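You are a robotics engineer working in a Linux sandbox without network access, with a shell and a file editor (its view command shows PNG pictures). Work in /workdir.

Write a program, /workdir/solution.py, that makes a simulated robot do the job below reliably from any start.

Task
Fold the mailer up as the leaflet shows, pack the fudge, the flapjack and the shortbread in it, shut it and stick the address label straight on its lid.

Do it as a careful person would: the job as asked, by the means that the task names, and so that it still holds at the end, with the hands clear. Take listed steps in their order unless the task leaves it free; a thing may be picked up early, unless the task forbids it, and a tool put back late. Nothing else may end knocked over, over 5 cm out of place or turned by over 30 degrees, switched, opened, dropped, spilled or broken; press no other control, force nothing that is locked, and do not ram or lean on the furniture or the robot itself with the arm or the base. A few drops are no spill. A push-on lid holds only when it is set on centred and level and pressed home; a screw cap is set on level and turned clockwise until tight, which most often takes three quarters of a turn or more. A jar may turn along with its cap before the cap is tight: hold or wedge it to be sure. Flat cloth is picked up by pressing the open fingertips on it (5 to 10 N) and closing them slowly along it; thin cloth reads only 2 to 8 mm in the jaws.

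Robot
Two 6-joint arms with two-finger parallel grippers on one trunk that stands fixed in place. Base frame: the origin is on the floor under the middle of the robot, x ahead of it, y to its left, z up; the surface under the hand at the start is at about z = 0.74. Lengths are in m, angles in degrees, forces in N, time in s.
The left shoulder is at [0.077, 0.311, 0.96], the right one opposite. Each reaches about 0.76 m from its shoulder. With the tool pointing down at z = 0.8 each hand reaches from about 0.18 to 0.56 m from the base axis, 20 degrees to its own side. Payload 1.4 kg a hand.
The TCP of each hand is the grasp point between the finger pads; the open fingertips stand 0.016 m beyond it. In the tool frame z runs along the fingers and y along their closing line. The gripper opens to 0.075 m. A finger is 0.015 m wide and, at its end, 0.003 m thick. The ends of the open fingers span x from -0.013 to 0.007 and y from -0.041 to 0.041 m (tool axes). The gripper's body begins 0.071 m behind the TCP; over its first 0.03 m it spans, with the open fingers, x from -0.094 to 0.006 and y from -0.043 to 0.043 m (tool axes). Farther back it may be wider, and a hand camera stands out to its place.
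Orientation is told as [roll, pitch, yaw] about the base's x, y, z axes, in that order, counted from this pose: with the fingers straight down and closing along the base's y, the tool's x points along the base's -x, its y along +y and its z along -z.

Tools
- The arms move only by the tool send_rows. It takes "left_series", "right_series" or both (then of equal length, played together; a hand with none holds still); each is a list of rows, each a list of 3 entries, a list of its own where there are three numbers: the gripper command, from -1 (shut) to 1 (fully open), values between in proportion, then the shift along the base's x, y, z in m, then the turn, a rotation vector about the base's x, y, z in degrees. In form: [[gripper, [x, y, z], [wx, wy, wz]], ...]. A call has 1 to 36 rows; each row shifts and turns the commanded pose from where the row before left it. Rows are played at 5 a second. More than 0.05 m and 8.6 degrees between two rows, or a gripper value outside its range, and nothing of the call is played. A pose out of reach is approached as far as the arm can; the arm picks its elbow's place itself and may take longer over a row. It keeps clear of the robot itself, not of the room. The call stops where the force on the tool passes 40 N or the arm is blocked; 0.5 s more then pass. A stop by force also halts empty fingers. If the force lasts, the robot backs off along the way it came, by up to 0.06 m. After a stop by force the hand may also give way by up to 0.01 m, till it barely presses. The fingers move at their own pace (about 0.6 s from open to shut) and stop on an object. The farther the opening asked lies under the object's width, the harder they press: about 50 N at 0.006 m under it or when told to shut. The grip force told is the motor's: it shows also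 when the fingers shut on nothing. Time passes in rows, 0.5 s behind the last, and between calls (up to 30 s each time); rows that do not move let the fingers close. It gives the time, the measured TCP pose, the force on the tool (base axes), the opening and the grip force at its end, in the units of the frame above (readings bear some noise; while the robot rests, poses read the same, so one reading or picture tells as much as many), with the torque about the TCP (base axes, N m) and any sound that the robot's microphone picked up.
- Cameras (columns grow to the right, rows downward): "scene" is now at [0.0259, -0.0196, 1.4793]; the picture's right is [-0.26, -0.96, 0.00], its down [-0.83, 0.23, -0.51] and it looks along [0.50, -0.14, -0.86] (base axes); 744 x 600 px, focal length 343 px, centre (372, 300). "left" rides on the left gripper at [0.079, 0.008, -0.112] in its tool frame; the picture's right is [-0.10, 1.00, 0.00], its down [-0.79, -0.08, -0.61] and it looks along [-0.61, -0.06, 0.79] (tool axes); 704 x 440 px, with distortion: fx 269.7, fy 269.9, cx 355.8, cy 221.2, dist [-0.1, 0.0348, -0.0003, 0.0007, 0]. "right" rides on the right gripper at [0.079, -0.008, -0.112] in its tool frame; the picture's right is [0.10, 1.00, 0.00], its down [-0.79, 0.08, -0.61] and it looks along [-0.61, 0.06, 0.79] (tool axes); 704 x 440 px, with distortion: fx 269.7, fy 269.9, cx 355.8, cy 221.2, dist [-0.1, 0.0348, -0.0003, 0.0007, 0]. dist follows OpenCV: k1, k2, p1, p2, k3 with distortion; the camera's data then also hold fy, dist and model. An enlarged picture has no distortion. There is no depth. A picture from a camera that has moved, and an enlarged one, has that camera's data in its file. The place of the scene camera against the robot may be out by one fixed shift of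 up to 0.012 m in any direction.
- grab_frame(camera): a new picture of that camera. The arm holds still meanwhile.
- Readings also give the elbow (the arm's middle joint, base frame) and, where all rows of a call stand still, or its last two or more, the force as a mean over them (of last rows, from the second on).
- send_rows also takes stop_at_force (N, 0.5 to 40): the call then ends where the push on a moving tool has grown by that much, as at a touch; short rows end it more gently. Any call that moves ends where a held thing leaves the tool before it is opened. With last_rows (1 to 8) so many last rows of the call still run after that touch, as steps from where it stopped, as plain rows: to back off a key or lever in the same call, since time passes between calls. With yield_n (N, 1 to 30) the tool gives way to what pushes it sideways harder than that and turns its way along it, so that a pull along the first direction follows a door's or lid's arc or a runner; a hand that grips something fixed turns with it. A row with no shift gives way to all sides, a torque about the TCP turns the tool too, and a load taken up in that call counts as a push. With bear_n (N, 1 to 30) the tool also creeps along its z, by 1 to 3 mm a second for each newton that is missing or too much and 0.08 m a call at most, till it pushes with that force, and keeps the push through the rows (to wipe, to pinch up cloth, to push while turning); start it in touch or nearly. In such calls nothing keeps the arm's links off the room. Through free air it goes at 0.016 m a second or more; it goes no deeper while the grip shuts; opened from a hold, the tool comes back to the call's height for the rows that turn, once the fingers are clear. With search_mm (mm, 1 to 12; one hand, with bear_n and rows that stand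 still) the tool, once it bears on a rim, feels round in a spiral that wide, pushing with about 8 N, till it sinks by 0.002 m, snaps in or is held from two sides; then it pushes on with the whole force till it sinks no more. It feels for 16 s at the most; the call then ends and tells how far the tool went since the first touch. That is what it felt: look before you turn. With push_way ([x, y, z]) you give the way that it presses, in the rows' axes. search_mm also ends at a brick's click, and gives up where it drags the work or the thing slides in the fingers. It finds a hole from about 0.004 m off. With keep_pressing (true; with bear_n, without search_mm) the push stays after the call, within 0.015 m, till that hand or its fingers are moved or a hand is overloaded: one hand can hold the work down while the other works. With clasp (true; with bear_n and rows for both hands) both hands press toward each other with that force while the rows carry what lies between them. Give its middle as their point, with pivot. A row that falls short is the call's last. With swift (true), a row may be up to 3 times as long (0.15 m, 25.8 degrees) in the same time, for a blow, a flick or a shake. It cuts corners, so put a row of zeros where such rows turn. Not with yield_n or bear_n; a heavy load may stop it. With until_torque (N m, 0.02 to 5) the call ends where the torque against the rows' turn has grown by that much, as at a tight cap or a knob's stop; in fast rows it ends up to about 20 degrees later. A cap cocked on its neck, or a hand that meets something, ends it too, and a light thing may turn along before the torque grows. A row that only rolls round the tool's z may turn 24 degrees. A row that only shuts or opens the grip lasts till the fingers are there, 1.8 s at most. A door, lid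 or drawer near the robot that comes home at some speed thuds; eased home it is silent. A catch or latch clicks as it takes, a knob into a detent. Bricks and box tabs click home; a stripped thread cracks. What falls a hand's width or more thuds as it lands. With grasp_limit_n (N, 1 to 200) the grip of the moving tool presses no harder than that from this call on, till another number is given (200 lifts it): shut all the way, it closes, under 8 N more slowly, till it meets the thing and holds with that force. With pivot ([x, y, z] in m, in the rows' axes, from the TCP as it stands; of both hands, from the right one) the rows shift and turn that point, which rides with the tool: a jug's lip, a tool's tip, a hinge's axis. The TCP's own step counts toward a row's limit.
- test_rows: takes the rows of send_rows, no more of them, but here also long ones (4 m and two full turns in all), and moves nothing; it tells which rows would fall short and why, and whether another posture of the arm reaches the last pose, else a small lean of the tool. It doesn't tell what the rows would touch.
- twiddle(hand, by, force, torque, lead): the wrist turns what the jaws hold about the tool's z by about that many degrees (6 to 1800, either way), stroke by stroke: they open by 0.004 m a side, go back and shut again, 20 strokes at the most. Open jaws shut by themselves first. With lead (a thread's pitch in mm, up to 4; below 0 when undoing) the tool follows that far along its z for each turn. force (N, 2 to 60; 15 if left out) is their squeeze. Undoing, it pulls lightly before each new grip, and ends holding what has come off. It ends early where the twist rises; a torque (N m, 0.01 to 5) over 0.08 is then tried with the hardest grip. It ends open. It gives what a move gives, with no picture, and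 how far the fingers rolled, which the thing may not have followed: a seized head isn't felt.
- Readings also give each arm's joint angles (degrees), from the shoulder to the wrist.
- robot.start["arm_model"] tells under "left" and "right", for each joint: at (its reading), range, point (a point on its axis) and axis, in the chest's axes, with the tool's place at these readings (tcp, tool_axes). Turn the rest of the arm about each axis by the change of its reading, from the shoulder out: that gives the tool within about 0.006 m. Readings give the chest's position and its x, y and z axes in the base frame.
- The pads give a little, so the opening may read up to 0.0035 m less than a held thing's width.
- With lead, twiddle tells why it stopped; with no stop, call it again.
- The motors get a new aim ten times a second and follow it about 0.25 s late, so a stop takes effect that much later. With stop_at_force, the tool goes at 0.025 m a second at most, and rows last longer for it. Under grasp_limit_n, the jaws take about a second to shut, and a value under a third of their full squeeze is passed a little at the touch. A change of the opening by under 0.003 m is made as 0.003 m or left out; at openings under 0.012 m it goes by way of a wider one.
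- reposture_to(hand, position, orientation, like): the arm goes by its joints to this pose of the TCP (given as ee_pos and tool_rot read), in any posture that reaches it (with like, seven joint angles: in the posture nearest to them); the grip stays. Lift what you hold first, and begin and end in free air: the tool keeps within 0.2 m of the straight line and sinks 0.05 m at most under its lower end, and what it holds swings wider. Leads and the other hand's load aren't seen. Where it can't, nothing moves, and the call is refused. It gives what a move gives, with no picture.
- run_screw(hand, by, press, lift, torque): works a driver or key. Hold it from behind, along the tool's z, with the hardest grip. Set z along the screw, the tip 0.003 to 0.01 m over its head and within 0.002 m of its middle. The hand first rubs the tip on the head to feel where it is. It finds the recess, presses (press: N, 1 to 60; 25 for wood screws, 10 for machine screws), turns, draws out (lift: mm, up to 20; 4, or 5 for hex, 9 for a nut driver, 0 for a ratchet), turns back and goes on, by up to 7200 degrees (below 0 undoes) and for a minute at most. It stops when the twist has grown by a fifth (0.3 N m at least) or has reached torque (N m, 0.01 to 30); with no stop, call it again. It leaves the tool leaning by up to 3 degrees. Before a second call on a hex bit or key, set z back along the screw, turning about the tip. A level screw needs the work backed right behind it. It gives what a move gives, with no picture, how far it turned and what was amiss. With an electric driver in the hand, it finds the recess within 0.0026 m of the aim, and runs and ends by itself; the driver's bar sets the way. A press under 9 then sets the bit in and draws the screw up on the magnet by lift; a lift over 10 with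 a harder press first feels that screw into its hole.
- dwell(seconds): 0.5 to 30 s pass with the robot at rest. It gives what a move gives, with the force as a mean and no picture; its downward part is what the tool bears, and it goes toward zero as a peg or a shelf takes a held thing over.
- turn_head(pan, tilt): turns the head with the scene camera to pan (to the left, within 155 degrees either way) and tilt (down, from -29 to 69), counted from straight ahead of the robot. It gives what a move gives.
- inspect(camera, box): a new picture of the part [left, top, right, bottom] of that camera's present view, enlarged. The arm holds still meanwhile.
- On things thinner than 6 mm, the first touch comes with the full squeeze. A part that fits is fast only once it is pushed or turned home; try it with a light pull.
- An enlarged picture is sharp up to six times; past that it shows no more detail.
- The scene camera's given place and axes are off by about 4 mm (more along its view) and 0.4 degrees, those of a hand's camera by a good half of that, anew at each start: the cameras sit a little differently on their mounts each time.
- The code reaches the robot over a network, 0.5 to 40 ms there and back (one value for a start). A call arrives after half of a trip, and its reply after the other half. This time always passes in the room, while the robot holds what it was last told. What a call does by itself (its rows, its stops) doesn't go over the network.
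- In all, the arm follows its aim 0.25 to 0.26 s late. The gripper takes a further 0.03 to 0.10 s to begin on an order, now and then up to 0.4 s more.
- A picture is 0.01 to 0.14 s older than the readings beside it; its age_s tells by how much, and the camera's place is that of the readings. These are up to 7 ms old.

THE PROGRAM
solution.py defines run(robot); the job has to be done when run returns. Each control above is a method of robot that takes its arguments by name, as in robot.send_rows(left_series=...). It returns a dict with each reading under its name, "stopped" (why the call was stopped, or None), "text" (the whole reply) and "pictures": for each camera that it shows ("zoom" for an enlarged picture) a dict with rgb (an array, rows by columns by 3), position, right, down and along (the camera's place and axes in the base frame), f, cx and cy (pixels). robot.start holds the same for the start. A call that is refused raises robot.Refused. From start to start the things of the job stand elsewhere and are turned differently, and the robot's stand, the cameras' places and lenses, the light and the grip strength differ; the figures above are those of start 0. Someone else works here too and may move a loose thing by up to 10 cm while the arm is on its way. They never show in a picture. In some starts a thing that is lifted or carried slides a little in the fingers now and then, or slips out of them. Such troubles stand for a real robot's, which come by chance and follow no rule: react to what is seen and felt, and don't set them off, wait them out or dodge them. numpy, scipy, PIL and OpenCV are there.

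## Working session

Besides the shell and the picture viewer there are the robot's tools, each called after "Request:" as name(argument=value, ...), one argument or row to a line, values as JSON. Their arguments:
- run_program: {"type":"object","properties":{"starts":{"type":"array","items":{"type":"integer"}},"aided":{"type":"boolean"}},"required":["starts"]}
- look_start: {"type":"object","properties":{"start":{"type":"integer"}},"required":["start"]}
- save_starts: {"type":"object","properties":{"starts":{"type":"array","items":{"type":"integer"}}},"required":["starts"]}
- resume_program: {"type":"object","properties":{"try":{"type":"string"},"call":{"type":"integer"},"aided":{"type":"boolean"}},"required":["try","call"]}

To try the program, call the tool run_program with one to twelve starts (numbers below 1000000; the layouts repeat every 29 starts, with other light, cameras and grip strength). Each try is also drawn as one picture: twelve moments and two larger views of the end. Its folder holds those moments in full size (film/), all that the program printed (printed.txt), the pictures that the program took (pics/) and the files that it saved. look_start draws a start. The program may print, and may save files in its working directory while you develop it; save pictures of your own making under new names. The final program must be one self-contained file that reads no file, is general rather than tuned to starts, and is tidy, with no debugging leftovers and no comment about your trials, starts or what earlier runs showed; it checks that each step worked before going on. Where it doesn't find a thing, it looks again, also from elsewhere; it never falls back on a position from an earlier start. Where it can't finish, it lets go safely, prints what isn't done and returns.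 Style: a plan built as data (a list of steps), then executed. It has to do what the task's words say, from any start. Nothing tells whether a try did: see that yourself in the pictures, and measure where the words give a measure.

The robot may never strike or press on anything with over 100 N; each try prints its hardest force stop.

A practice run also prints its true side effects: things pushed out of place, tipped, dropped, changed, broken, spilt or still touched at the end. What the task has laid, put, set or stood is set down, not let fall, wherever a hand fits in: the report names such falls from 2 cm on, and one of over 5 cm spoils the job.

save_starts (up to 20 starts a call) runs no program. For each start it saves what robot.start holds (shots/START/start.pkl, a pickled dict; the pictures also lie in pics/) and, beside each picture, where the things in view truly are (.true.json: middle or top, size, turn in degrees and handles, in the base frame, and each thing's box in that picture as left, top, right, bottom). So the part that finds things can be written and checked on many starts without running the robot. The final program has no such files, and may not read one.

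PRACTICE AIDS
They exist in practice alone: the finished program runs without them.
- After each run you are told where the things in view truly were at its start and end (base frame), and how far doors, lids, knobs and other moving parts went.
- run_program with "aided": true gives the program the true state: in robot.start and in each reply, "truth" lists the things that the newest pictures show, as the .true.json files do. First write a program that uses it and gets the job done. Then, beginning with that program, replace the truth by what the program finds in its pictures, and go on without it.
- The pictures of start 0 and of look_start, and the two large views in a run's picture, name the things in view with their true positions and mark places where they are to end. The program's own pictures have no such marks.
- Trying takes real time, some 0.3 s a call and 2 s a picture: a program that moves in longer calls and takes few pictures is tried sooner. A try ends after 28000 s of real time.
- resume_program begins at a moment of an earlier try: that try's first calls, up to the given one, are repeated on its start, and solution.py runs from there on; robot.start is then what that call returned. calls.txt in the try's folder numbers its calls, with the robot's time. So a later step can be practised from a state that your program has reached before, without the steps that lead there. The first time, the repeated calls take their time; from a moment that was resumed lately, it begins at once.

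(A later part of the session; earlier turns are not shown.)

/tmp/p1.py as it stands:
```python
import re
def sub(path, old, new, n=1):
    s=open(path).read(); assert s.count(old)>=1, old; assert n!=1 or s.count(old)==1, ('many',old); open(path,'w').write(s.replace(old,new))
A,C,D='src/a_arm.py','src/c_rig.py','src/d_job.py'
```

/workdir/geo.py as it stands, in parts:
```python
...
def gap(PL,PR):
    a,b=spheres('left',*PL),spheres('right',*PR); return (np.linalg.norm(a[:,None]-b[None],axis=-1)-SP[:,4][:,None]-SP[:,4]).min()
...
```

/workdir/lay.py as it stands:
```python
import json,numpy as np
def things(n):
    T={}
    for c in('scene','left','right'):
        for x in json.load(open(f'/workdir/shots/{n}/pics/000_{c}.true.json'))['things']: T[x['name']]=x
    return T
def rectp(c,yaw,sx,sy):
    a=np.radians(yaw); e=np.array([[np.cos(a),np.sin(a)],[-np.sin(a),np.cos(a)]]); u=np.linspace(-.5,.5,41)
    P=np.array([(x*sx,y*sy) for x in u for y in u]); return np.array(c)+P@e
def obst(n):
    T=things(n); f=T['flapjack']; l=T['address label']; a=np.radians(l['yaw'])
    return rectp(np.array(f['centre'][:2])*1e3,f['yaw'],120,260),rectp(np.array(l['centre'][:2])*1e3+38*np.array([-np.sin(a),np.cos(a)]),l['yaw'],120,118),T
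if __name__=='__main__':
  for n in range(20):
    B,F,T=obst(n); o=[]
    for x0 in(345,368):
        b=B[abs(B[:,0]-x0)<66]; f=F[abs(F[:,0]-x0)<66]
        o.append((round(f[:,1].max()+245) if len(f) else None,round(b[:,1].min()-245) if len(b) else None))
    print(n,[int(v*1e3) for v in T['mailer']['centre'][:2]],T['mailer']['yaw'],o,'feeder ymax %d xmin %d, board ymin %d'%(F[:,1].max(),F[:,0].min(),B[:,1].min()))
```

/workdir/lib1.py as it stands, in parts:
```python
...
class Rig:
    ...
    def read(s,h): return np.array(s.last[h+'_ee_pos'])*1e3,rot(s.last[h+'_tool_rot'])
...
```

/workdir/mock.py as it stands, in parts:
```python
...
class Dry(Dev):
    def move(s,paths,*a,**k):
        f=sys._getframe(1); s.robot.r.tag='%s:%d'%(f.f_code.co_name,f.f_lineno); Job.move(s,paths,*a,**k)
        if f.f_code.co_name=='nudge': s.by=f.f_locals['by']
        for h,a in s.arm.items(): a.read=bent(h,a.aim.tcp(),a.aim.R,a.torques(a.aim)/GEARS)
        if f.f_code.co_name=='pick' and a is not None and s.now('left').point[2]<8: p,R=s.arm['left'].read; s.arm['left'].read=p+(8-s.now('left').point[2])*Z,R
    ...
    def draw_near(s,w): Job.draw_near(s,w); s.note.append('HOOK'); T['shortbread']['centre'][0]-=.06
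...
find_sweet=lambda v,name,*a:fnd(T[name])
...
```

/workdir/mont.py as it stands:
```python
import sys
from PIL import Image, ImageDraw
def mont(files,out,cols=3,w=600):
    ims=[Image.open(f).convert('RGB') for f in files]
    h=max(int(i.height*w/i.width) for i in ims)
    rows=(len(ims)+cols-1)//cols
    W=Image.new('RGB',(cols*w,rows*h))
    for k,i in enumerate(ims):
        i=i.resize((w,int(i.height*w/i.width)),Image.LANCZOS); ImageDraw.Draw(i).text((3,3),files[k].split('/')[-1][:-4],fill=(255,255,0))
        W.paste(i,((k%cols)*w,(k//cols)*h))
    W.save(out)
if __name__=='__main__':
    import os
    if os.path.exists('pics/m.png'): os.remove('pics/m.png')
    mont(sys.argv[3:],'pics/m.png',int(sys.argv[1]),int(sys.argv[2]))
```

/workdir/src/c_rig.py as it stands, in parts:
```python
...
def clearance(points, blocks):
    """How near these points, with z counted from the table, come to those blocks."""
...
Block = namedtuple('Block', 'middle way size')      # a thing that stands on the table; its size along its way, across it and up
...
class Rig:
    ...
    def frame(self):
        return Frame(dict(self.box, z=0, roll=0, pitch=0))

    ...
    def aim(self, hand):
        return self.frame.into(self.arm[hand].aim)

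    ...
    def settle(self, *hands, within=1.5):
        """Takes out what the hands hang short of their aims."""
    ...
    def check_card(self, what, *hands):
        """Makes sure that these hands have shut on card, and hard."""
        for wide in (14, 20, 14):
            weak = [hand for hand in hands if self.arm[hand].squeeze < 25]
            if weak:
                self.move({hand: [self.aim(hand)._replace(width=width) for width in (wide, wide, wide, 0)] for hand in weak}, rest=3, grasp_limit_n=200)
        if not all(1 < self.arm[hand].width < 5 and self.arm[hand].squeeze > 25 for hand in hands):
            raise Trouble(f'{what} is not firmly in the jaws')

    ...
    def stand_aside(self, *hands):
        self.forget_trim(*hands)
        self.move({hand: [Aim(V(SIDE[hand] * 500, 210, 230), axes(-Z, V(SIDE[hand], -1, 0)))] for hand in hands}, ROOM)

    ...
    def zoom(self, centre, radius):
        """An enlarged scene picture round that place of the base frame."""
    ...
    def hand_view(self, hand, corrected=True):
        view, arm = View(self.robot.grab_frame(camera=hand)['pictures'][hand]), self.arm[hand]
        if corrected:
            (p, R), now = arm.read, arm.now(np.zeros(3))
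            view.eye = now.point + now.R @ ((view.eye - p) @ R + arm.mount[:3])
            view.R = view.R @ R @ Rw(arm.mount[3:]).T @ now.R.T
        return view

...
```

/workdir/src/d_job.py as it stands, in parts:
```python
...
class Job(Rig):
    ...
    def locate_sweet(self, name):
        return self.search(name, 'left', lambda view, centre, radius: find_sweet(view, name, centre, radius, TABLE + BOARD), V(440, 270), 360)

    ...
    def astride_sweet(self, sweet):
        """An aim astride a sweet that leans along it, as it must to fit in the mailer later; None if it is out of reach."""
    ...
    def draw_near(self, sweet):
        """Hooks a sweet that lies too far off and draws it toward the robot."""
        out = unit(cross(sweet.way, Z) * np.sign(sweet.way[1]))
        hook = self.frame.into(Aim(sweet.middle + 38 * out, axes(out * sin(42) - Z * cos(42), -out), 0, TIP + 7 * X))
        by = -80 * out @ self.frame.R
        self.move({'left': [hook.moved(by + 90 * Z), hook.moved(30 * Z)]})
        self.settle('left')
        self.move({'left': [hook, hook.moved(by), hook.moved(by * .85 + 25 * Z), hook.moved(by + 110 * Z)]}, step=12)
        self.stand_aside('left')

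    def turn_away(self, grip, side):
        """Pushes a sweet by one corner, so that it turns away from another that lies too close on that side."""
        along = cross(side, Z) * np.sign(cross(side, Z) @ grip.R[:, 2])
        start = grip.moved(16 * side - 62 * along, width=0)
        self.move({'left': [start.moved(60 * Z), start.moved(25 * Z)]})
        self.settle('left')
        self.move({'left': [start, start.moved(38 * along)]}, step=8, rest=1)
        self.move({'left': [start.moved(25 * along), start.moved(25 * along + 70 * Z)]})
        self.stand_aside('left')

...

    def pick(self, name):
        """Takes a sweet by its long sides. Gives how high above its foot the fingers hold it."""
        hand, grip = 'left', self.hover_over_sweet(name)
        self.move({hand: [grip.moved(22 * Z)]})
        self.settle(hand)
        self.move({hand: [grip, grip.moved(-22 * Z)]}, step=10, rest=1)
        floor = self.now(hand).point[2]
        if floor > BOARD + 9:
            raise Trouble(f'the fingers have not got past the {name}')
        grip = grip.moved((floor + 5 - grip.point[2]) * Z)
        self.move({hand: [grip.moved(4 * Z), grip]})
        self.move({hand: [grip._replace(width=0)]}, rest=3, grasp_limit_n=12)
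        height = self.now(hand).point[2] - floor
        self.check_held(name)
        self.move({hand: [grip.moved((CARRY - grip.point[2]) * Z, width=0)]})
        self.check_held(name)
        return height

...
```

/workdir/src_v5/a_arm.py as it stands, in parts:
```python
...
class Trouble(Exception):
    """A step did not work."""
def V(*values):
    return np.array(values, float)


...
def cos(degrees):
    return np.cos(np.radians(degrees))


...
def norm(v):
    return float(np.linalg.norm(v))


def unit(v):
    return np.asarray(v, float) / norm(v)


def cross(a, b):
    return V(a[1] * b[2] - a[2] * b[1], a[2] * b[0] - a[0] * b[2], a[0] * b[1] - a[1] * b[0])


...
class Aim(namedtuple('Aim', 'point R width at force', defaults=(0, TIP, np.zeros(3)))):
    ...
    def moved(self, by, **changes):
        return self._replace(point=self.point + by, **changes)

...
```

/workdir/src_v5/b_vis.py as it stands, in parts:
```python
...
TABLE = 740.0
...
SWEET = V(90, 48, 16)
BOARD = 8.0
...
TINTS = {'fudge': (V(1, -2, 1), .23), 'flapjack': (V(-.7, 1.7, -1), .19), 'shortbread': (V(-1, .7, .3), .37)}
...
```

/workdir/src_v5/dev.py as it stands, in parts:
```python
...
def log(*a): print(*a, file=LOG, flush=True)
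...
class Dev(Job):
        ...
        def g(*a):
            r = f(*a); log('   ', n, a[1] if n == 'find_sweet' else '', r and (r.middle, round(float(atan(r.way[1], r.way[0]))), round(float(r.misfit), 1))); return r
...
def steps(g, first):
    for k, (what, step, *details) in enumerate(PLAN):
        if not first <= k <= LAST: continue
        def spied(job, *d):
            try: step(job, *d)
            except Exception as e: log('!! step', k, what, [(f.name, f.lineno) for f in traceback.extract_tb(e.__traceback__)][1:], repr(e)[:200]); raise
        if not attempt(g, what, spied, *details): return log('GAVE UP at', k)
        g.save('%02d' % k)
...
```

Request:
resume_program(
  try="093_start4",
  call=62,
  aided=true,
)

```text
start 4: the program ran to its end; ended at 264 s after 83 calls; force stops 0; side effects: bakes box front is still touched; picture: runs/096_start4/film.png
truly, at the start (base frame, m): mailer middle [0.44, -0.002, 0.741], turned -61.0 degrees; fudge middle [0.502, 0.286, 0.756], turned -84.0 degrees; mailer inside top [0.443, 0.0, 0.743], turned -61.0 degrees; flapjack middle [0.588, 0.3, 0.756], turned -81.0 degrees; shortbread middle [0.674, 0.313, 0.756], turned -78.0 degrees; address label middle [0.478, -0.372, 0.815], turned -72.0 degrees; mailer left inner wall middle [0.338, 0.18, 0.741], turned to 0.0 degrees (shut 90.0, open 0.0); mailer left wall top middle [0.356, 0.148, 0.741], turned to 0.0 degrees (shut 90.0, open 0.0); mailer left back ear middle [0.463, 0.151, 0.741], turned to 0.0 degrees (shut 90.0, open 0.0); mailer left outer wall middle [0.375, 0.114, 0.741], turned to 0.0 degrees (shut 90.0, open 0.0); mailer left lid wing middle [0.551, 0.19, 0.741], turned to 0.0 degrees (shut 90.0, open 0.0); label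 feeder middle [0.514, -0.36, 0.777], turned -72.0 degrees; home bakes board middle [0.588, 0.3, 0.744], turned -81.0 degrees; mailer left front ear middle [0.297, 0.059, 0.741], turned to -0.0 degrees (shut 90.0, open 0.0); orange t-shirt middle [0.42, 0.511, 0.751], its own corners (two of the hem, then the upper outer ends) [[0.54, 0.535, 0.753], [0.538, 0.47, 0.749], [0.452, 0.441, 0.749], [0.453, 0.584, 0.751]], the middle of its top edge [0.545, 0.514, 0.748], 27% lying open; mailer back wall middle [0.524, 0.045, 0.741], turned to -0.0 degrees (shut 90.0, open 0.0)
truly, at the end (base frame, m): mailer middle [0.377, -0.052, 0.747], turned -90.0 degrees; fudge middle [0.502, 0.287, 0.756], turned -84.0 degrees; mailer inside top [0.381, -0.052, 0.748], turned -90.0 degrees; flapjack middle [0.588, 0.301, 0.756], turned -81.0 degrees; shortbread middle [0.674, 0.314, 0.756], turned -78.0 degrees; address label middle [0.478, -0.372, 0.815], turned -72.0 degrees; mailer right front ear middle [0.314, -0.175, 0.784], turned to 0.6 degrees (shut 90.0, open 0.0); mailer front wall middle [0.314, -0.052, 0.786], turned to 83.8 degrees (shut 90.0, open 0.0); mailer right outer wall middle [0.376, -0.185, 0.746], turned to 0.0 degrees (shut 90.0, open 0.0); mailer right wall top middle [0.376, -0.223, 0.746], turned to -0.1 degrees (shut 90.0, open 0.0); mailer right inner wall middle [0.376, -0.26, 0.746], turned to -0.1 degrees (shut 90.0, open 0.0); mailer right back ear middle [0.471, -0.175, 0.742], turned to 0.4 degrees (shut 90.0, open 0.0); mailer back wall middle [0.473, -0.053, 0.742], turned to 3.6 degrees (shut 90.0, open 0.0); mailer left front ear middle [0.315, 0.07, 0.785], turned to 0.0 degrees (shut 90.0, open 0.0); mailer left outer wall middle [0.377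, 0.081, 0.748], turned to -0.0 degrees (shut 90.0, open 0.0); mailer left back ear middle [0.472, 0.07, 0.743], turned to 0.1 degrees (shut 90.0, open 0.0)
truly, parts that move: mailer left inner wall turns from 90 (shut) to 0 (open) degrees: 0 at the start, 0 to 0 on the way, -0 at the end; mailer left wall top turns from 90 (shut) to 0 (open) degrees: 0 at the start, 0 to 0 on the way, 0 at the end; mailer left back ear turns from 90 (shut) to 0 (open) degrees: 0 at the start, 0 to 0.1 on the way, 0.1 at the end; mailer left outer wall turns from 90 (shut) to 0 (open) degrees: 0 at the start, 0 to 0.2 on the way, -0 at the end; mailer left lid wing turns from 90 (shut) to 0 (open) degrees: 0 at the start, 0 to 0 on the way, 0 at the end; mailer left front ear turns from 90 (shut) to 0 (open) degrees: -0 at the start, -0 to -0 on the way, 0 at the end; mailer back wall turns from 90 (shut) to 0 (open) degrees: -0 at the start, -0.1 to 3.6 on the way, 3.6 at the end; mailer front wall turns from 90 (shut) to 0 (open) degrees: 46.1 at the start, 42.4 to 91.8 on the way, 83.8 at the end
```

```bash
cd /workdir && grep -a "TEST\|EXC\|!!" runs/096*/log.txt
```

```text
TEST 7.1 -> 58.4 58.3 1.1 0.8
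TEST 8.3 -> 58.2 57.9 1.1 0.7
TEST 7.5 -> 57.5 58.0 1.2 0.7
TEST 6.8 -> 57.7 57.9 1.1 0.8
TEST 6.8 -> 58.0 57.5 1.1 0.7
TEST 6.5 -> 58.2 57.9 1.2 0.7
TEST 12.7 -> 57.8 58.2 1.1 0.8
TEST 7.0 -> 57.9 58.6 1.1 0.7
TEST 13.2 -> 57.8 57.5 1.2 0.7
TEST 6.2 -> 57.5 58.3 1.1 0.8
TEST 9.9 -> 58.0 57.9 1.1 0.7
TEST 6.5 -> 58.4 58.1 1.2 0.7
TEST 6.9 -> 57.7 58.0 1.1 0.7
```

```bash
cd /workdir && cat > /tmp/ed.py <<'EOF'
exec(open('/tmp/p1.py').read())
sub(C, '''        """Makes sure that these hands have shut on card, and hard."""
        for wide in (14, 20, 14):
            weak = [hand for hand in hands if self.arm[hand].squeeze < 25]
            if weak:
                self.move({hand: [self.aim(hand)._replace(width=width) for width in (wide, wide, wide, 0)] for hand in weak}, rest=3, grasp_limit_n=200)
''', '''        """Makes sure that these hands have shut on card, and hard. Jaws that have stalled on it squeeze once a force is named."""
        weak = [hand for hand in hands if self.arm[hand].squeeze < 25]
        for limit in (45, 200) if weak else ():
            self.move({hand: [self.aim(hand)] for hand in weak}, rest=2, grasp_limit_n=limit)
''')
EOF
python3 /tmp/ed.py; cat > e.py <<'EOF'
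TRIES=3
LAST=13
def crowd(g, name, other, gap):
    g.stand_aside('left'); f = g.locate_sweet(other); w = g.locate_sweet(name)
    g.pick(name)
    out = unit(cross(f.way, Z) * np.sign(cross(f.way, Z) @ (w.middle - f.middle)))
    grip = g.astride_sweet(f._replace(middle=f.middle + 70 * out))._replace(width=0); grip = grip.moved((12 - grip.point[2]) * Z)
    g.move({'left': [grip.moved(20 * Z), grip]}, rest=1); g.move({'left': [grip._replace(width=60), grip.moved(50 * Z, width=60)]}, step=10)
    p = grip.moved(40 * out @ g.frame.R)
    g.move({'left': [p.moved(50 * Z, width=60), p.moved(50 * Z), p.moved(45 * Z), p]}, step=10); g.settle('left')
    g.move({'left': [p.moved(-(13 + 22 - gap) * out @ g.frame.R)]}, step=5, rest=2)
    g.move({'left': [p, p.moved(80 * Z)]}); log('crowded')
def main(g):
    crowd(g, 'fudge', 'flapjack', -1)
    steps(g, 12)
EOF
./mk 093_start12 11
```

```text
resume 093_start12 194
```

Request:
resume_program(
  try="093_start12",
  call=194,
  aided=true,
)

```text
start 12: the program ran to its end; ended at 446 s after 76 calls; force stops 0; side effects: none; picture: runs/097_start12/film.png
truly, at the start (base frame, m): mailer middle [0.43, -0.02, 0.741], turned -58.0 degrees; fudge middle [0.382, 0.293, 0.756], turned -93.0 degrees; mailer inside top [0.433, -0.017, 0.743], turned -58.0 degrees; flapjack middle [0.469, 0.293, 0.756], turned -90.0 degrees; shortbread middle [0.556, 0.293, 0.756], turned -87.0 degrees; address label middle [0.423, -0.392, 0.815], turned -103.0 degrees; mailer front wall middle [0.348, -0.07, 0.741], turned to 0.0 degrees (shut 90.0, open 0.0); mailer right front ear middle [0.414, -0.174, 0.741], turned to -0.0 degrees (shut 90.0, open 0.0); mailer left front ear middle [0.285, 0.035, 0.741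], turned to -0.0 degrees (shut 90.0, open 0.0); mailer right outer wall middle [0.5, -0.133, 0.741], turned to 0.0 degrees (shut 90.0, open 0.0); mailer left outer wall middle [0.36, 0.094, 0.741], turned to 0.0 degrees (shut 90.0, open 0.0); orange t-shirt middle [0.371, 0.511, 0.751], its own corners (two of the hem, then the upper outer ends) [[0.49, 0.535, 0.753], [0.488, 0.47, 0.749], [0.402, 0.441, 0.749], [0.403, 0.584, 0.751]], the middle of its top edge [0.496, 0.514, 0.748], 27% lying open; mailer right wall top middle [0.519, -0.165, 0.741], turned to 0.0 degrees (shut 90.0, open 0.0); mailer left wall top middle [0.34, 0.126, 0.741], turned to 0.0 degrees (shut 90.0, open 0.0); mailer back wall middle [0.511, 0.031, 0.741], turned to -0.0 degrees (shut 90.0, open 0.0); mailer right inner wall middle [0.539, -0.197, 0.741], turned to 0.0 degrees (shut 90.0, open 0.0)
truly, at the end (base frame, m): mailer middle [0.379, 0.011, 0.741], turned -89.0 degrees; fudge middle [0.417, 0.27, 0.756], turned -97.0 degrees; mailer inside top [0.383, 0.012, 0.743], turned -89.0 degrees; flapjack middle [0.476, 0.291, 0.756], turned -91.0 degrees; shortbread middle [0.556, 0.293, 0.756], turned -87.0 degrees; address label middle [0.423, -0.392, 0.815], turned -103.0 degrees; label feeder middle [0.46, -0.401, 0.777], turned -103.0 degrees; orange t-shirt middle [0.371, 0.511, 0.751], its own corners (two of the hem, then the upper outer ends) [[0.49, 0.535, 0.753], [0.488, 0.47, 0.749], [0.402, 0.441, 0.749], [0.403, 0.584, 0.751]], the middle of its top edge [0.496, 0.514, 0.748], 27% lying open; home bakes board middle [0.469, 0.293, 0.744], turned -90.0 degrees; mailer left lid wing middle [0.441, 0.125, 0.871], turned to 0.9 degrees (shut 90.0, open 0.0); mailer left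 wall top middle [0.378, 0.107, 0.811], turned to 85.3 degrees (shut 90.0, open 0.0); mailer right lid wing middle [0.444, -0.101, 0.871], turned to 0.3 degrees (shut 90.0, open 0.0); mailer left outer wall middle [0.378, 0.11, 0.776], turned to 89.6 degrees (shut 90.0, open 0.0); mailer left inner wall middle [0.378, 0.103, 0.777], turned to 94.0 degrees (shut 90.0, open 0.0); mailer right wall top middle [0.38, -0.084, 0.811], turned to 80.4 degrees (shut 90.0, open 0.0); mailer right outer wall middle [0.38, -0.087, 0.776], turned to 89.7 degrees (shut 90.0, open 0.0)
truly, parts that move: mailer front wall turns from 90 (shut) to 0 (open) degrees: 0 at the start, -37.2 to 95.6 on the way, 90 at the end; mailer right front ear turns from 90 (shut) to 0 (open) degrees: -0 at the start, -0 to 148.5 on the way, 89.6 at the end; mailer left front ear turns from 90 (shut) to 0 (open) degrees: -0 at the start, -0 to 138.4 on the way, 89.5 at the end; mailer right outer wall turns from 90 (shut) to 0 (open) degrees: 0 at the start, -1.8 to 90.3 on the way, 89.7 at the end; mailer left outer wall turns from 90 (shut) to 0 (open) degrees: 0 at the start, -1.8 to 90.3 on the way, 89.6 at the end; mailer right wall top turns from 90 (shut) to 0 (open) degrees: 0 at the start, 0 to 99.5 on the way, 80.4 at the end; mailer left wall top turns from 90 (shut) to 0 (open) degrees: 0 at the start, 0 to 91.2 on the way, 85.3 at the end; mailer back wall turns from 90 (shut) to 0 (open) degrees: -0 at the start, -0.1 to 151.1 on the way, 89.3 at the end
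Trying to pack the fudge: the fingers have not got past the fudge.
Trying to pack the fudge: the fingers have not got past the fudge.
Trying to pack the fudge: the fingers have not got past the fudge.
```

```bash
cd /workdir && cat > lz <<'EOF'
#!/bin/bash
# lz RUN [awk range]: compact log
awk "${2:-1}" /workdir/runs/$1*/log.txt | grep -av "park\|withdraw\|settle\|stand_aside\|  zoom" | sed -E 's/(fear|bear|outer|top|inner|wing)[LR]=[0-9]+ ?//g; s/\[0\.8[0-9]*, 0\.8[0-9]*\]//; s/LAB\([^)]*\) ?//; s/\]\[[^]]*\] F/] F/g; s/ t0//g; s/(front|back)[=~](8[6-9]|9[0-2]) ?//g; s/array//; s/ +/ /g' | cut -c1-${3:-150}
EOF
chmod +x lz; ./lz 097
```

```text
 find_sweet flapjack (([467.5, 298.1, 756. ]), 92, 1.5)
 find_sweet flapjack (([466.8, 297.7, 756. ]), 92, 1.0)
 find_sweet fudge (([380.4, 297.6, 756. ]), 88, 1.5)
 find_sweet fudge (([380. , 297.4, 756. ]), 88, 0.7)
 find_sweet fudge (([380.4, 297.6, 756. ]), 88, 1.3)
 find_sweet fudge (([379.8, 297.4, 756. ]), 88, 0.7)
202 359s hover_over_sweet:1345 l [-1.4 -0.2 1. ] F[-2 5 0] w72.3/0 M(379 11 0|-89) 
 find_sweet fudge (([380.5, 295.8, 756. ]), 87, 1.6)
 find_sweet flapjack (([468.2, 297. , 756. ]), 89, 1.7)
 find_sweet shortbread None
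204 360s pick:1366 l [-1.1 1.7 2. ] F[-1 0 2] w72.3/0 M(379 11 0|-89) 
207 364s pick:1368 l [ 0.3 1. 13.9] F[-1 -2 10] w72.3/0 M(379 11 0|-89) 
208 365s pick:1373 l [ 0.7 -1.5 -3.3] F[-1 2 0] w72.3/0 M(379 11 0|-89) 
209 368s pick:1374 l [ 0.3 -0.6 -2.5] F[-1 1 0] w47.8/13 M(379 11 0|-89) 
210 369s pick:1377 l [-0.2 -2.9 -3.8] F[ 0 -1 -5] w47.8/14 M(379 11 0|-89) 
211 370s crowd:1859 l [-1.2 -0.4 0.8] F[-1 1 0] w47.8/14 M(379 11 0|-89) 
212 372s crowd:1859 l [ 0.7 -0.6 -3.2] F[-1 0 -1] w59.8/0 M(379 11 0|-89) 
213 378s crowd:1861 l [1.2 0.1 2.1] F[0 0 1] w0.0/0 M(379 11 0|-89) 
215 381s crowd:1862 l [-1. -2.4 -1.4] F[ 0 -2 1] w0.0/0 M(379 11 0|-89) 
216 383s crowd:1863 l [ 0.3 -0.9 -5.8] F[ 1 0 -3] w0.0/0 M(379 11 0|-89) 
crowded
 inside fudge 0.00
 find_sweet fudge (([419.1, 299.7, 756. ]), 90, 1.5)
 find_sweet fudge (([419. , 299.6, 756. ]), 89, 0.7)
221 388s hover_over_sweet:1345 l [-2.3 -1.4 3.8] F[ 0 -1 0] w71.5/0 M(379 11 0|-89) 
 find_sweet fudge (([419.3, 297.2, 756. ]), 88, 1.4)
 find_sweet flapjack (([468.8, 295.7, 756. ]), 88, 1.8)
 find_sweet shortbread (([554.2, 297.4, 756. ]), 92, 2.1)
223 390s turn_away:1330 l [-0.9 -1. 1.2] F[-1 4 1] w59.5/0 M(379 11 0|-89) 
225 395s turn_away:1332 l [-3.1 -1.3 -3.3] F[-2 2 -1] w0.0/0 M(379 11 0|-89) 
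226 396s turn_away:1333 l [ 0.7 -0.6 -3. ] F[ 2 -4 -4] w0.0/0 M(379 11 0|-89) 
 find_sweet fudge (([415.2, 274.7, 756. ]), 85, 1.2)
 find_sweet fudge (([414.6, 274.5, 756. ]), 84, 0.6)
230 401s hover_over_sweet:1345 l [-2.4 -0.3 2.6] F[0 0 1] w71.8/0 M(379 11 0|-89) 
 find_sweet fudge (([414.1, 272.6, 756. ]), 84, 1.7)
 find_sweet flapjack None
 find_sweet shortbread None
232 402s pick:1366 l [0.5 1.3 2.4] F[ 0 -7 2] w71.8/0 M(379 11 0|-89) 
234 405s pick:1368 l [ 1.4 1.4 28.9] F[-2 -5 15] w71.5/0 M(379 11 0|-89) 
!! step 12 pack the fudge [('pack', 1398), ('pick', 1371)] Trouble('the fingers have not got past the fudge')
 fit (376.9 14.4|-88.8) lid=-2 q0.74 
 inside fudge 0.00
 find_sweet fudge (([415.9, 274.9, 756. ]), 85, 1.0)
 find_sweet fudge (([414.9, 274.7, 756. ]), 84, 0.6)
245 418s hover_over_sweet:1345 l [-0.5 1.7 2.1] F[0 0 1] w72.0/0 M(379 11 0|-89) 
 find_sweet fudge (([414.4, 272.8, 756. ]), 84, 1.4)
 find_sweet flapjack None
 find_sweet shortbread None
247 419s pick:1366 l [-0.7 1.9 2.7] F[0 0 4] w72.0/0 M(379 11 0|-89) 
249 422s pick:1368 l [ 0.7 1. 28.9] F[-1 -5 18] w71.5/0 M(379 11 0|-89) 
!! step 12 pack the fudge [('pack', 1398), ('pick', 1371)] Trouble('the fingers have not got past the fudge')
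 fit (376.8 14.4|-88.8) lid=-2 q0.73 
 inside fudge 0.00
 find_sweet fudge (([415.8, 274.6, 756. ]), 84, 0.9)
 find_sweet fudge (([415. , 274.6, 756. ]), 84, 0.5)
260 435s hover_over_sweet:1345 l [-1.3 0.6 4.9] F[-1 0 1] w72.0/0 M(379 11 0|-89) 
 find_sweet fudge (([414.5, 272.6, 756. ]), 84, 1.4)
 find_sweet flapjack None
 find_sweet shortbread None
262 436s pick:1366 l [-1.3 0.9 4.3] F[ 0 -7 2] w72.0/0 M(379 11 0|-89) 
264 439s pick:1368 l [ 1.6 0.9 28.9] F[-2 -6 18] w71.5/0 M(379 11 0|-89) 
!! step 12 pack the fudge [('pack', 1398), ('pick', 1371)] Trouble('the fingers have not got past the fudge')
 fit (376.8 14.4|-88.8) lid=-2 q0.73 
GAVE UP at 12
```

```bash
cd /workdir && ls runs/097_start12/pics | grep left.png | head; python3 mont.py 2 700 $(ls runs/097_start12/pics/*left.png | sed -n '2p;3p')
```

```text
240_left.png
260_left.png
269_left.png
284_left.png
299_left.png
```

View /workdir/pics/m.png

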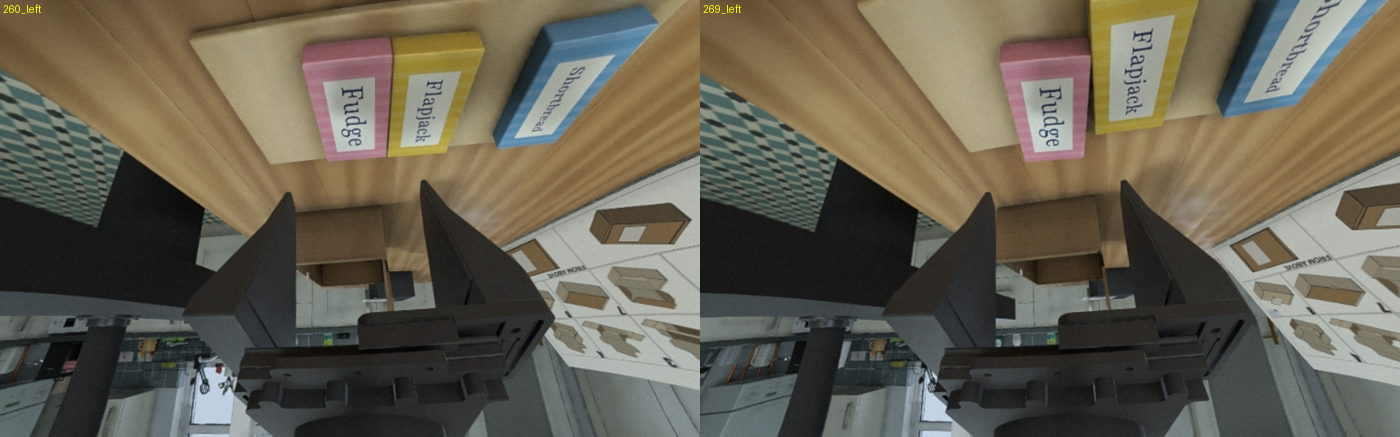

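```bash
cd /workdir && cat > /tmp/ed.py <<'EOF'
exec(open('/tmp/p1.py').read())
s=open(D).read()
a=s.index("    def turn_away(self, grip, side):"); b=s.index("    def pick(self, name):")
s=s[:a]+'''    def gaps_beside(self, name, sweet):
        """The room that the other sweets leave at the two long sides of this one, each toward that side."""
        view = self.zoom(sweet.middle, 150)
        others = [find_sweet(view, other, sweet.middle, 150, TABLE + BOARD) for other in TINTS if other != name]
        blocks = [Block(other.middle, other.way, SWEET) for other in others if other]
        sides = cross(sweet.way, Z), cross(Z, sweet.way)
        edge = sweet.middle * V(1, 1, 0) + np.outer((-12, 12), sweet.way)
        return sorted(((clearance(edge + SWEET[1] / 2 * side, blocks), side @ self.frame.R) for side in sides), key=lambda gap: gap[0])

    def turn_away(self, grip, side):
        """Pushes a sweet by one corner, so that it turns away from another that lies too close on that side."""
        along = cross(side, Z) * np.sign(cross(side, Z) @ grip.R[:, 2])
        start = grip.moved(19 * side - 62 * along, width=0)
        self.move({'left': [start.moved(60 * Z), start.moved(25 * Z)]}, rest=2)
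        self.settle('left')
        self.move({'left': [start, start.moved(36 * along)]}, step=8, rest=1)
        self.move({'left': [start.moved(25 * along), start.moved(25 * along + 70 * Z)]})

    def hover_over_sweet(self, name):
        """Brings the left hand over a sweet. Gives an aim astride it at which the fingers miss the other sweets."""
        hand = 'left'
        for _ in range(5):
            expected = self.locate_sweet(name)
            grip, ((gap, side), (other_gap, _)) = self.astride_sweet(expected), self.gaps_beside(name, expected)
            if not grip:
                self.draw_near(expected)
            elif gap < 8:
                self.turn_away(grip, side)
            else:
                self.move({hand: [grip.moved(90 * Z), grip.moved(34 * Z - 30 * grip.R[:, 2])]}, rest=1)
                sweet = find_sweet(self.hand_view(hand), name, expected.middle, 170, TABLE + BOARD)
                grip = sweet and norm(sweet.middle - expected.middle) < 15 and abs(sweet.way @ expected.way) > cos(10) and self.astride_sweet(sweet)
                if grip:
                    near, far = (min((room - 3) / 2, 12) for room in (gap, other_gap))
                    return grip.moved((near - far) / 2 * side, width=SWEET[1] + near + far)
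            self.stand_aside(hand)
        raise Trouble(f'the hand has not got over the {name}')

'''+s[b:]
open(D,'w').write(s)
sub(D, '''hook.moved(by + 110 * Z)]}, step=12)
        self.stand_aside('left')
''', '''hook.moved(by + 110 * Z)]}, step=12)
''')
EOF
python3 /tmp/ed.py; cp e.py /tmp/e_crowd.py; echo TRIES=3 > e.py; ./mk; python3 mock.py 4 12 17 | cut -c1-200; cp /tmp/e_crowd.py e.py; ./mk 093_start12 11
```

```text
4 543s ('left', 70, 0) 10; grip('right', 70, 10, 25); 02 y-52; 04 y-52; 05 y-52; 08 y0; 11 y4; HOOK; HOOK
12 512s ('left', 70, 0) 10; grip('right', 70, 10, 25); 02 y-68; 04 y-68; 05 y-68; 08 y12; 11 y12
17 528s ('right', -40, 10) -3; NUDGE[12. 40.] room44; ('right', 70, 0) 10; grip('right', 70, 10, 25); 02 y-12; 04 y-12; 05 y-12; 08 y68; 11 y40
resume 093_start12 194
```

Request:
resume_program(
  try="093_start12",
  call=194,
  aided=true,
)

```text
start 12: the program ran to its end; ended at 462 s after 86 calls; force stops 0; side effects: none; picture: runs/098_start12/film.png
truly, at the start (base frame, m): mailer middle [0.43, -0.02, 0.741], turned -58.0 degrees; fudge middle [0.382, 0.293, 0.756], turned -93.0 degrees; mailer inside top [0.433, -0.017, 0.743], turned -58.0 degrees; flapjack middle [0.469, 0.293, 0.756], turned -90.0 degrees; shortbread middle [0.556, 0.293, 0.756], turned -87.0 degrees; address label middle [0.423, -0.392, 0.815], turned -103.0 degrees; mailer front wall middle [0.348, -0.07, 0.741], turned to 0.0 degrees (shut 90.0, open 0.0); mailer right front ear middle [0.414, -0.174, 0.741], turned to -0.0 degrees (shut 90.0, open 0.0); mailer left front ear middle [0.285, 0.035, 0.741], turned to -0.0 degrees (shut 90.0, open 0.0); mailer right outer wall middle [0.5, -0.133, 0.741], turned to 0.0 degrees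 (shut 90.0, open 0.0); mailer left outer wall middle [0.36, 0.094, 0.741], turned to 0.0 degrees (shut 90.0, open 0.0); orange t-shirt middle [0.371, 0.511, 0.751], its own corners (two of the hem, then the upper outer ends) [[0.49, 0.535, 0.753], [0.488, 0.47, 0.749], [0.402, 0.441, 0.749], [0.403, 0.584, 0.751]], the middle of its top edge [0.496, 0.514, 0.748], 27% lying open; mailer right wall top middle [0.519, -0.165, 0.741], turned to 0.0 degrees (shut 90.0, open 0.0); mailer left wall top middle [0.34, 0.126, 0.741], turned to 0.0 degrees (shut 90.0, open 0.0); mailer back wall middle [0.511, 0.031, 0.741], turned to -0.0 degrees (shut 90.0, open 0.0); mailer right inner wall middle [0.539, -0.197, 0.741], turned to 0.0 degrees (shut 90.0, open 0.0)
truly, at the end (base frame, m): mailer middle [0.379, 0.011, 0.741], turned -89.0 degrees; fudge middle [0.384, -0.023, 0.751], turned 1.0 degrees; mailer inside top [0.383, 0.012, 0.743], turned -89.0 degrees; flapjack middle [0.383, 0.045, 0.751], turned 1.0 degrees; shortbread middle [0.556, 0.293, 0.756], turned -87.0 degrees; address label middle [0.423, -0.392, 0.815], turned -103.0 degrees; mailer left wall top middle [0.378, 0.107, 0.811], turned to 85.3 degrees (shut 90.0, open 0.0); mailer left lid wing middle [0.441, 0.125, 0.871], turned to 0.9 degrees (shut 90.0, open 0.0); mailer left front ear middle [0.344, 0.106, 0.775], turned to 89.5 degrees (shut 90.0, open 0.0); mailer left outer wall middle [0.378, 0.11, 0.776], turned to 89.6 degrees (shut 90.0, open 0.0); mailer left inner wall middle [0.378, 0.103, 0.777], turned to 94.0 degrees (shut 90.0, open 0.0); home bakes board middle [0.469, 0.293, 0.744], turned -90.0 degrees; mailer lid middle [0.443, 0.012, 0.87], turned to -1.2 degrees (shut 90.0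, open 0.0); mailer front wall middle [0.317, 0.011, 0.776], turned to 90.0 degrees (shut 90.0, open 0.0); mailer tuck flap middle [0.447, 0.012, 0.961], turned to -0.8 degrees (shut 90.0, open 0.0); mailer back wall middle [0.441, 0.012, 0.776], turned to 89.3 degrees (shut 90.0, open 0.0)
truly, parts that move: mailer front wall turns from 90 (shut) to 0 (open) degrees: 0 at the start, 0 to 90 on the way, 90 at the end; mailer right front ear turns from 90 (shut) to 0 (open) degrees: -0 at the start, -0 to 89.6 on the way, 89.6 at the end; mailer left front ear turns from 90 (shut) to 0 (open) degrees: -0 at the start, -0 to 89.5 on the way, 89.5 at the end; mailer right outer wall turns from 90 (shut) to 0 (open) degrees: 0 at the start, 0 to 89.7 on the way, 89.7 at the end; mailer left outer wall turns from 90 (shut) to 0 (open) degrees: 0 at the start, 0 to 89.6 on the way, 89.6 at the end; mailer right wall top turns from 90 (shut) to 0 (open) degrees: 0 at the start, 0 to 80.4 on the way, 80.4 at the end; mailer left wall top turns from 90 (shut) to 0 (open) degrees: 0 at the start, 0 to 85.3 on the way, 85.3 at the end; mailer back wall turns from 90 (shut) to 0 (open) degrees: -0 at the start, -0 to 89.3 on the way, 89.3 at the end
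```

```bash
cd /workdir && ./lz 098 '/crowded/,0'
```

```text
crowded
 inside fudge 0.00
 find_sweet fudge (([421. , 297.3, 756. ]), 89, 1.6)
 find_sweet fudge (([420.7, 297.2, 756. ]), 88, 0.8)
 find_sweet flapjack (([472.5, 298.4, 756. ]), 90, 2.7)
 find_sweet shortbread (([551.3, 298.9, 756. ]), 92, 2.2)
224 390s turn_away:1338 l [-2.2 0.4 0.6] F[-1 1 2] w0.0/0 M(379 11 0|-89) 
226 393s turn_away:1340 l [-1.6 -2.3 -4. ] F[-1 2 -2] w0.0/0 M(379 11 0|-89) 
227 394s turn_away:1341 l [ 3.8 -1.3 -3.1] F[-2 6 -2] w0.0/0 M(379 11 0|-89) 
 find_sweet fudge (([417.1, 275.3, 756. ]), 85, 1.3)
 find_sweet fudge (([416.3, 275.2, 756. ]), 84, 0.7)
 find_sweet flapjack (([470.4, 298.3, 756. ]), 90, 1.5)
 find_sweet shortbread (([549. , 298.3, 756. ]), 92, 3.0)
232 400s turn_away:1338 l [-1. 0.7 2.3] F[0 2 0] w0.0/0 M(379 11 0|-89) 
234 404s turn_away:1340 l [-2.2 -2.1 -4.2] F[-1 -3 0] w0.0/0 M(379 11 0|-89) 
235 405s turn_away:1341 l [ 1.7 -3. -4.7] F[-3 9 -2] w0.0/0 M(379 11 0|-89) 
 find_sweet fudge (([411.5, 255.2, 756. ]), 77, 1.3)
 find_sweet fudge (([411.1, 254.9, 756. ]), 76, 0.7)
 find_sweet flapjack (([470.3, 297.5, 756. ]), 89, 1.3)
 find_sweet shortbread None
240 411s hover_over_sweet:1354 l [-0. -1.2 3. ] F[1 0 1] w71.5/0 M(379 11 0|-89) 
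 find_sweet fudge (([409. , 254.3, 756. ]), 76, 1.8)
242 412s pick:1366 l [-1.4 0.1 0.2] F[0 1 0] w62.7/0 M(379 11 0|-89) 
243 414s pick:1368 l [-1.9 0.3 14. ] F[ 0 -4 8] w62.7/1 M(379 11 0|-89) 
244 415s pick:1373 l [-1. -2.4 -2.8] F[-2 2 -1] w62.7/0 M(379 11 0|-89) 
245 417s pick:1374 l [-1.2 -1.2 -0.5] F[ 0 -1 0] w47.8/15 M(379 11 0|-89) 
246 418s pick:1377 l [-0.1 -1.7 -4.5] F[-3 7 -4] w47.8/16 M(379 11 0|-89) 
247 422s pack:1401 l [-1. -2.8 -2.9] F[-1 5 -2] w47.8/15 M(379 11 0|-89) 
 fit (376.8 14.4|-88.8) lid=-2 q0.74 
249 425s pack:1405 l [ 0.7 -1.9 0.1] F[ 1 -1 3] w47.8/15 M(379 11 0|-89) fud(36 0 34|0) 
252 428s pack:1408 l [0.3 0.5 3. ] F[-3 -3 3] w47.8/15 M(379 11 0|-89) fud(34 4 10|0) 
253 429s pack:1409 l [0.7 1.9 1.6] F[-1 -1 1] w54.9/0 M(379 11 0|-89) fud(34 4 10|0) 
254 430s pack:1410 l [-0.3 1.9 -3.9] F[-2 -2 -2] w54.9/0 M(379 11 0|-89) fud(34 4 10|0) 
255 432s leave_box:1429 l [ 1.6 2.6 -2.3] F[3 6 1] w54.9/0 M(379 11 0|-89) fud(34 4 10|0) 
 inside fudge 0.64
== saved 12 at call 256 432s M(379 11 0|-89) fud(34 4 10|0) 
 inside flapjack 0.00
 find_sweet flapjack (([470.7, 297.7, 756. ]), 88, 1.4)
 find_sweet flapjack (([470.6, 297.4, 756. ]), 88, 1.1)
 find_sweet fudge None
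 find_sweet shortbread (([553.8, 298.6, 756. ]), 94, 1.1)
262 439s hover_over_sweet:1354 l [1.8 0.2 2.2] F[ 1 -2 1] w72.0/0 M(379 11 0|-89) fud(34 4 10|0) 
 find_sweet flapjack (([471. , 296.6, 756. ]), 88, 1.7)
264 440s pick:1366 l [-1.5 0.6 2.3] F[ 0 -3 2] w72.0/0 M(379 11 0|-89) fud(34 4 10|0) 
266 443s pick:1368 l [-0. 1. 14.6] F[ 0 -3 7] w72.0/0 M(379 11 0|-89) fud(34 4 10|0) 
267 444s pick:1373 l [-0.8 -2. -3.6] F[-1 2 0] w72.0/0 M(379 11 0|-89) fud(34 4 10|0) 
268 446s pick:1374 l [ 0.1 -1.1 -3.5] F[ 1 -2 1] w47.6/14 M(379 11 0|-89) fud(34 4 10|0) 
269 447s pick:1377 l [ 0.8 -1.8 -6.5] F[-1 0 -4] w47.6/14 M(379 11 0|-89) fud(34 4 10|0) 
270 451s pack:1401 l [-0.8 -3.6 -3.8] F[ 0 4 -2] w47.6/14 M(379 11 0|-89) fud(34 4 10|0) 
 fit (376.8 14.4|-88.9) lid=-2 q0.74 
272 453s pack:1405 l [ 0.9 -3.2 -3.7] F[ 1 -1 2] w47.6/14 M(379 11 0|-89) fud(34 4 10|0) fla(-34 -1 31|0 t1) 
276 457s pack:1408 l [1.7 1.8 5. ] F[1 0 1] w47.6/14 M(379 11 0|-89) fud(34 4 10|0) fla(-34 4 13|0) 
277 458s pack:1409 l [2. 2.5 3.6] F[ 0 -1 0] w54.6/0 M(379 11 0|-89) fud(34 4 10|0) fla(-34 5 10|0) 
278 459s pack:1410 l [1.9 1.9 0.9] F[ 0 1 -1] w54.6/0 M(379 11 0|-89) fud(34 4 10|0) fla(-34 5 10|0) 
279 462s leave_box:1429 l [1. 2.8 1.6] F[1 3 0] w54.6/0 M(379 11 0|-89) fud(34 4 10|0) fla(-34 5 10|0) 
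 inside flapjack 0.55
== saved 13 at call 280 462s M(379 11 0|-89) fud(34 4 10|0) fla(-34 5 10|0) 
```

```bash
cd /workdir && sed -i 's/elif gap < 8:/elif gap < 7:/' src/d_job.py && echo TRIES=3 > e.py && ./mk && python3 mock.py 15 | cut -c1-200
```

```text
15 528s ('right', 70, 22) -15; NUDGE[ 0. 60.] room46; ('right', 70, 0) 7; grip('right', 70, 10, 25); 02 y-100; 04 y-100; 05 y-104; 08 y0; 11 y-60
     set_back:1163 l sweets=-2
```

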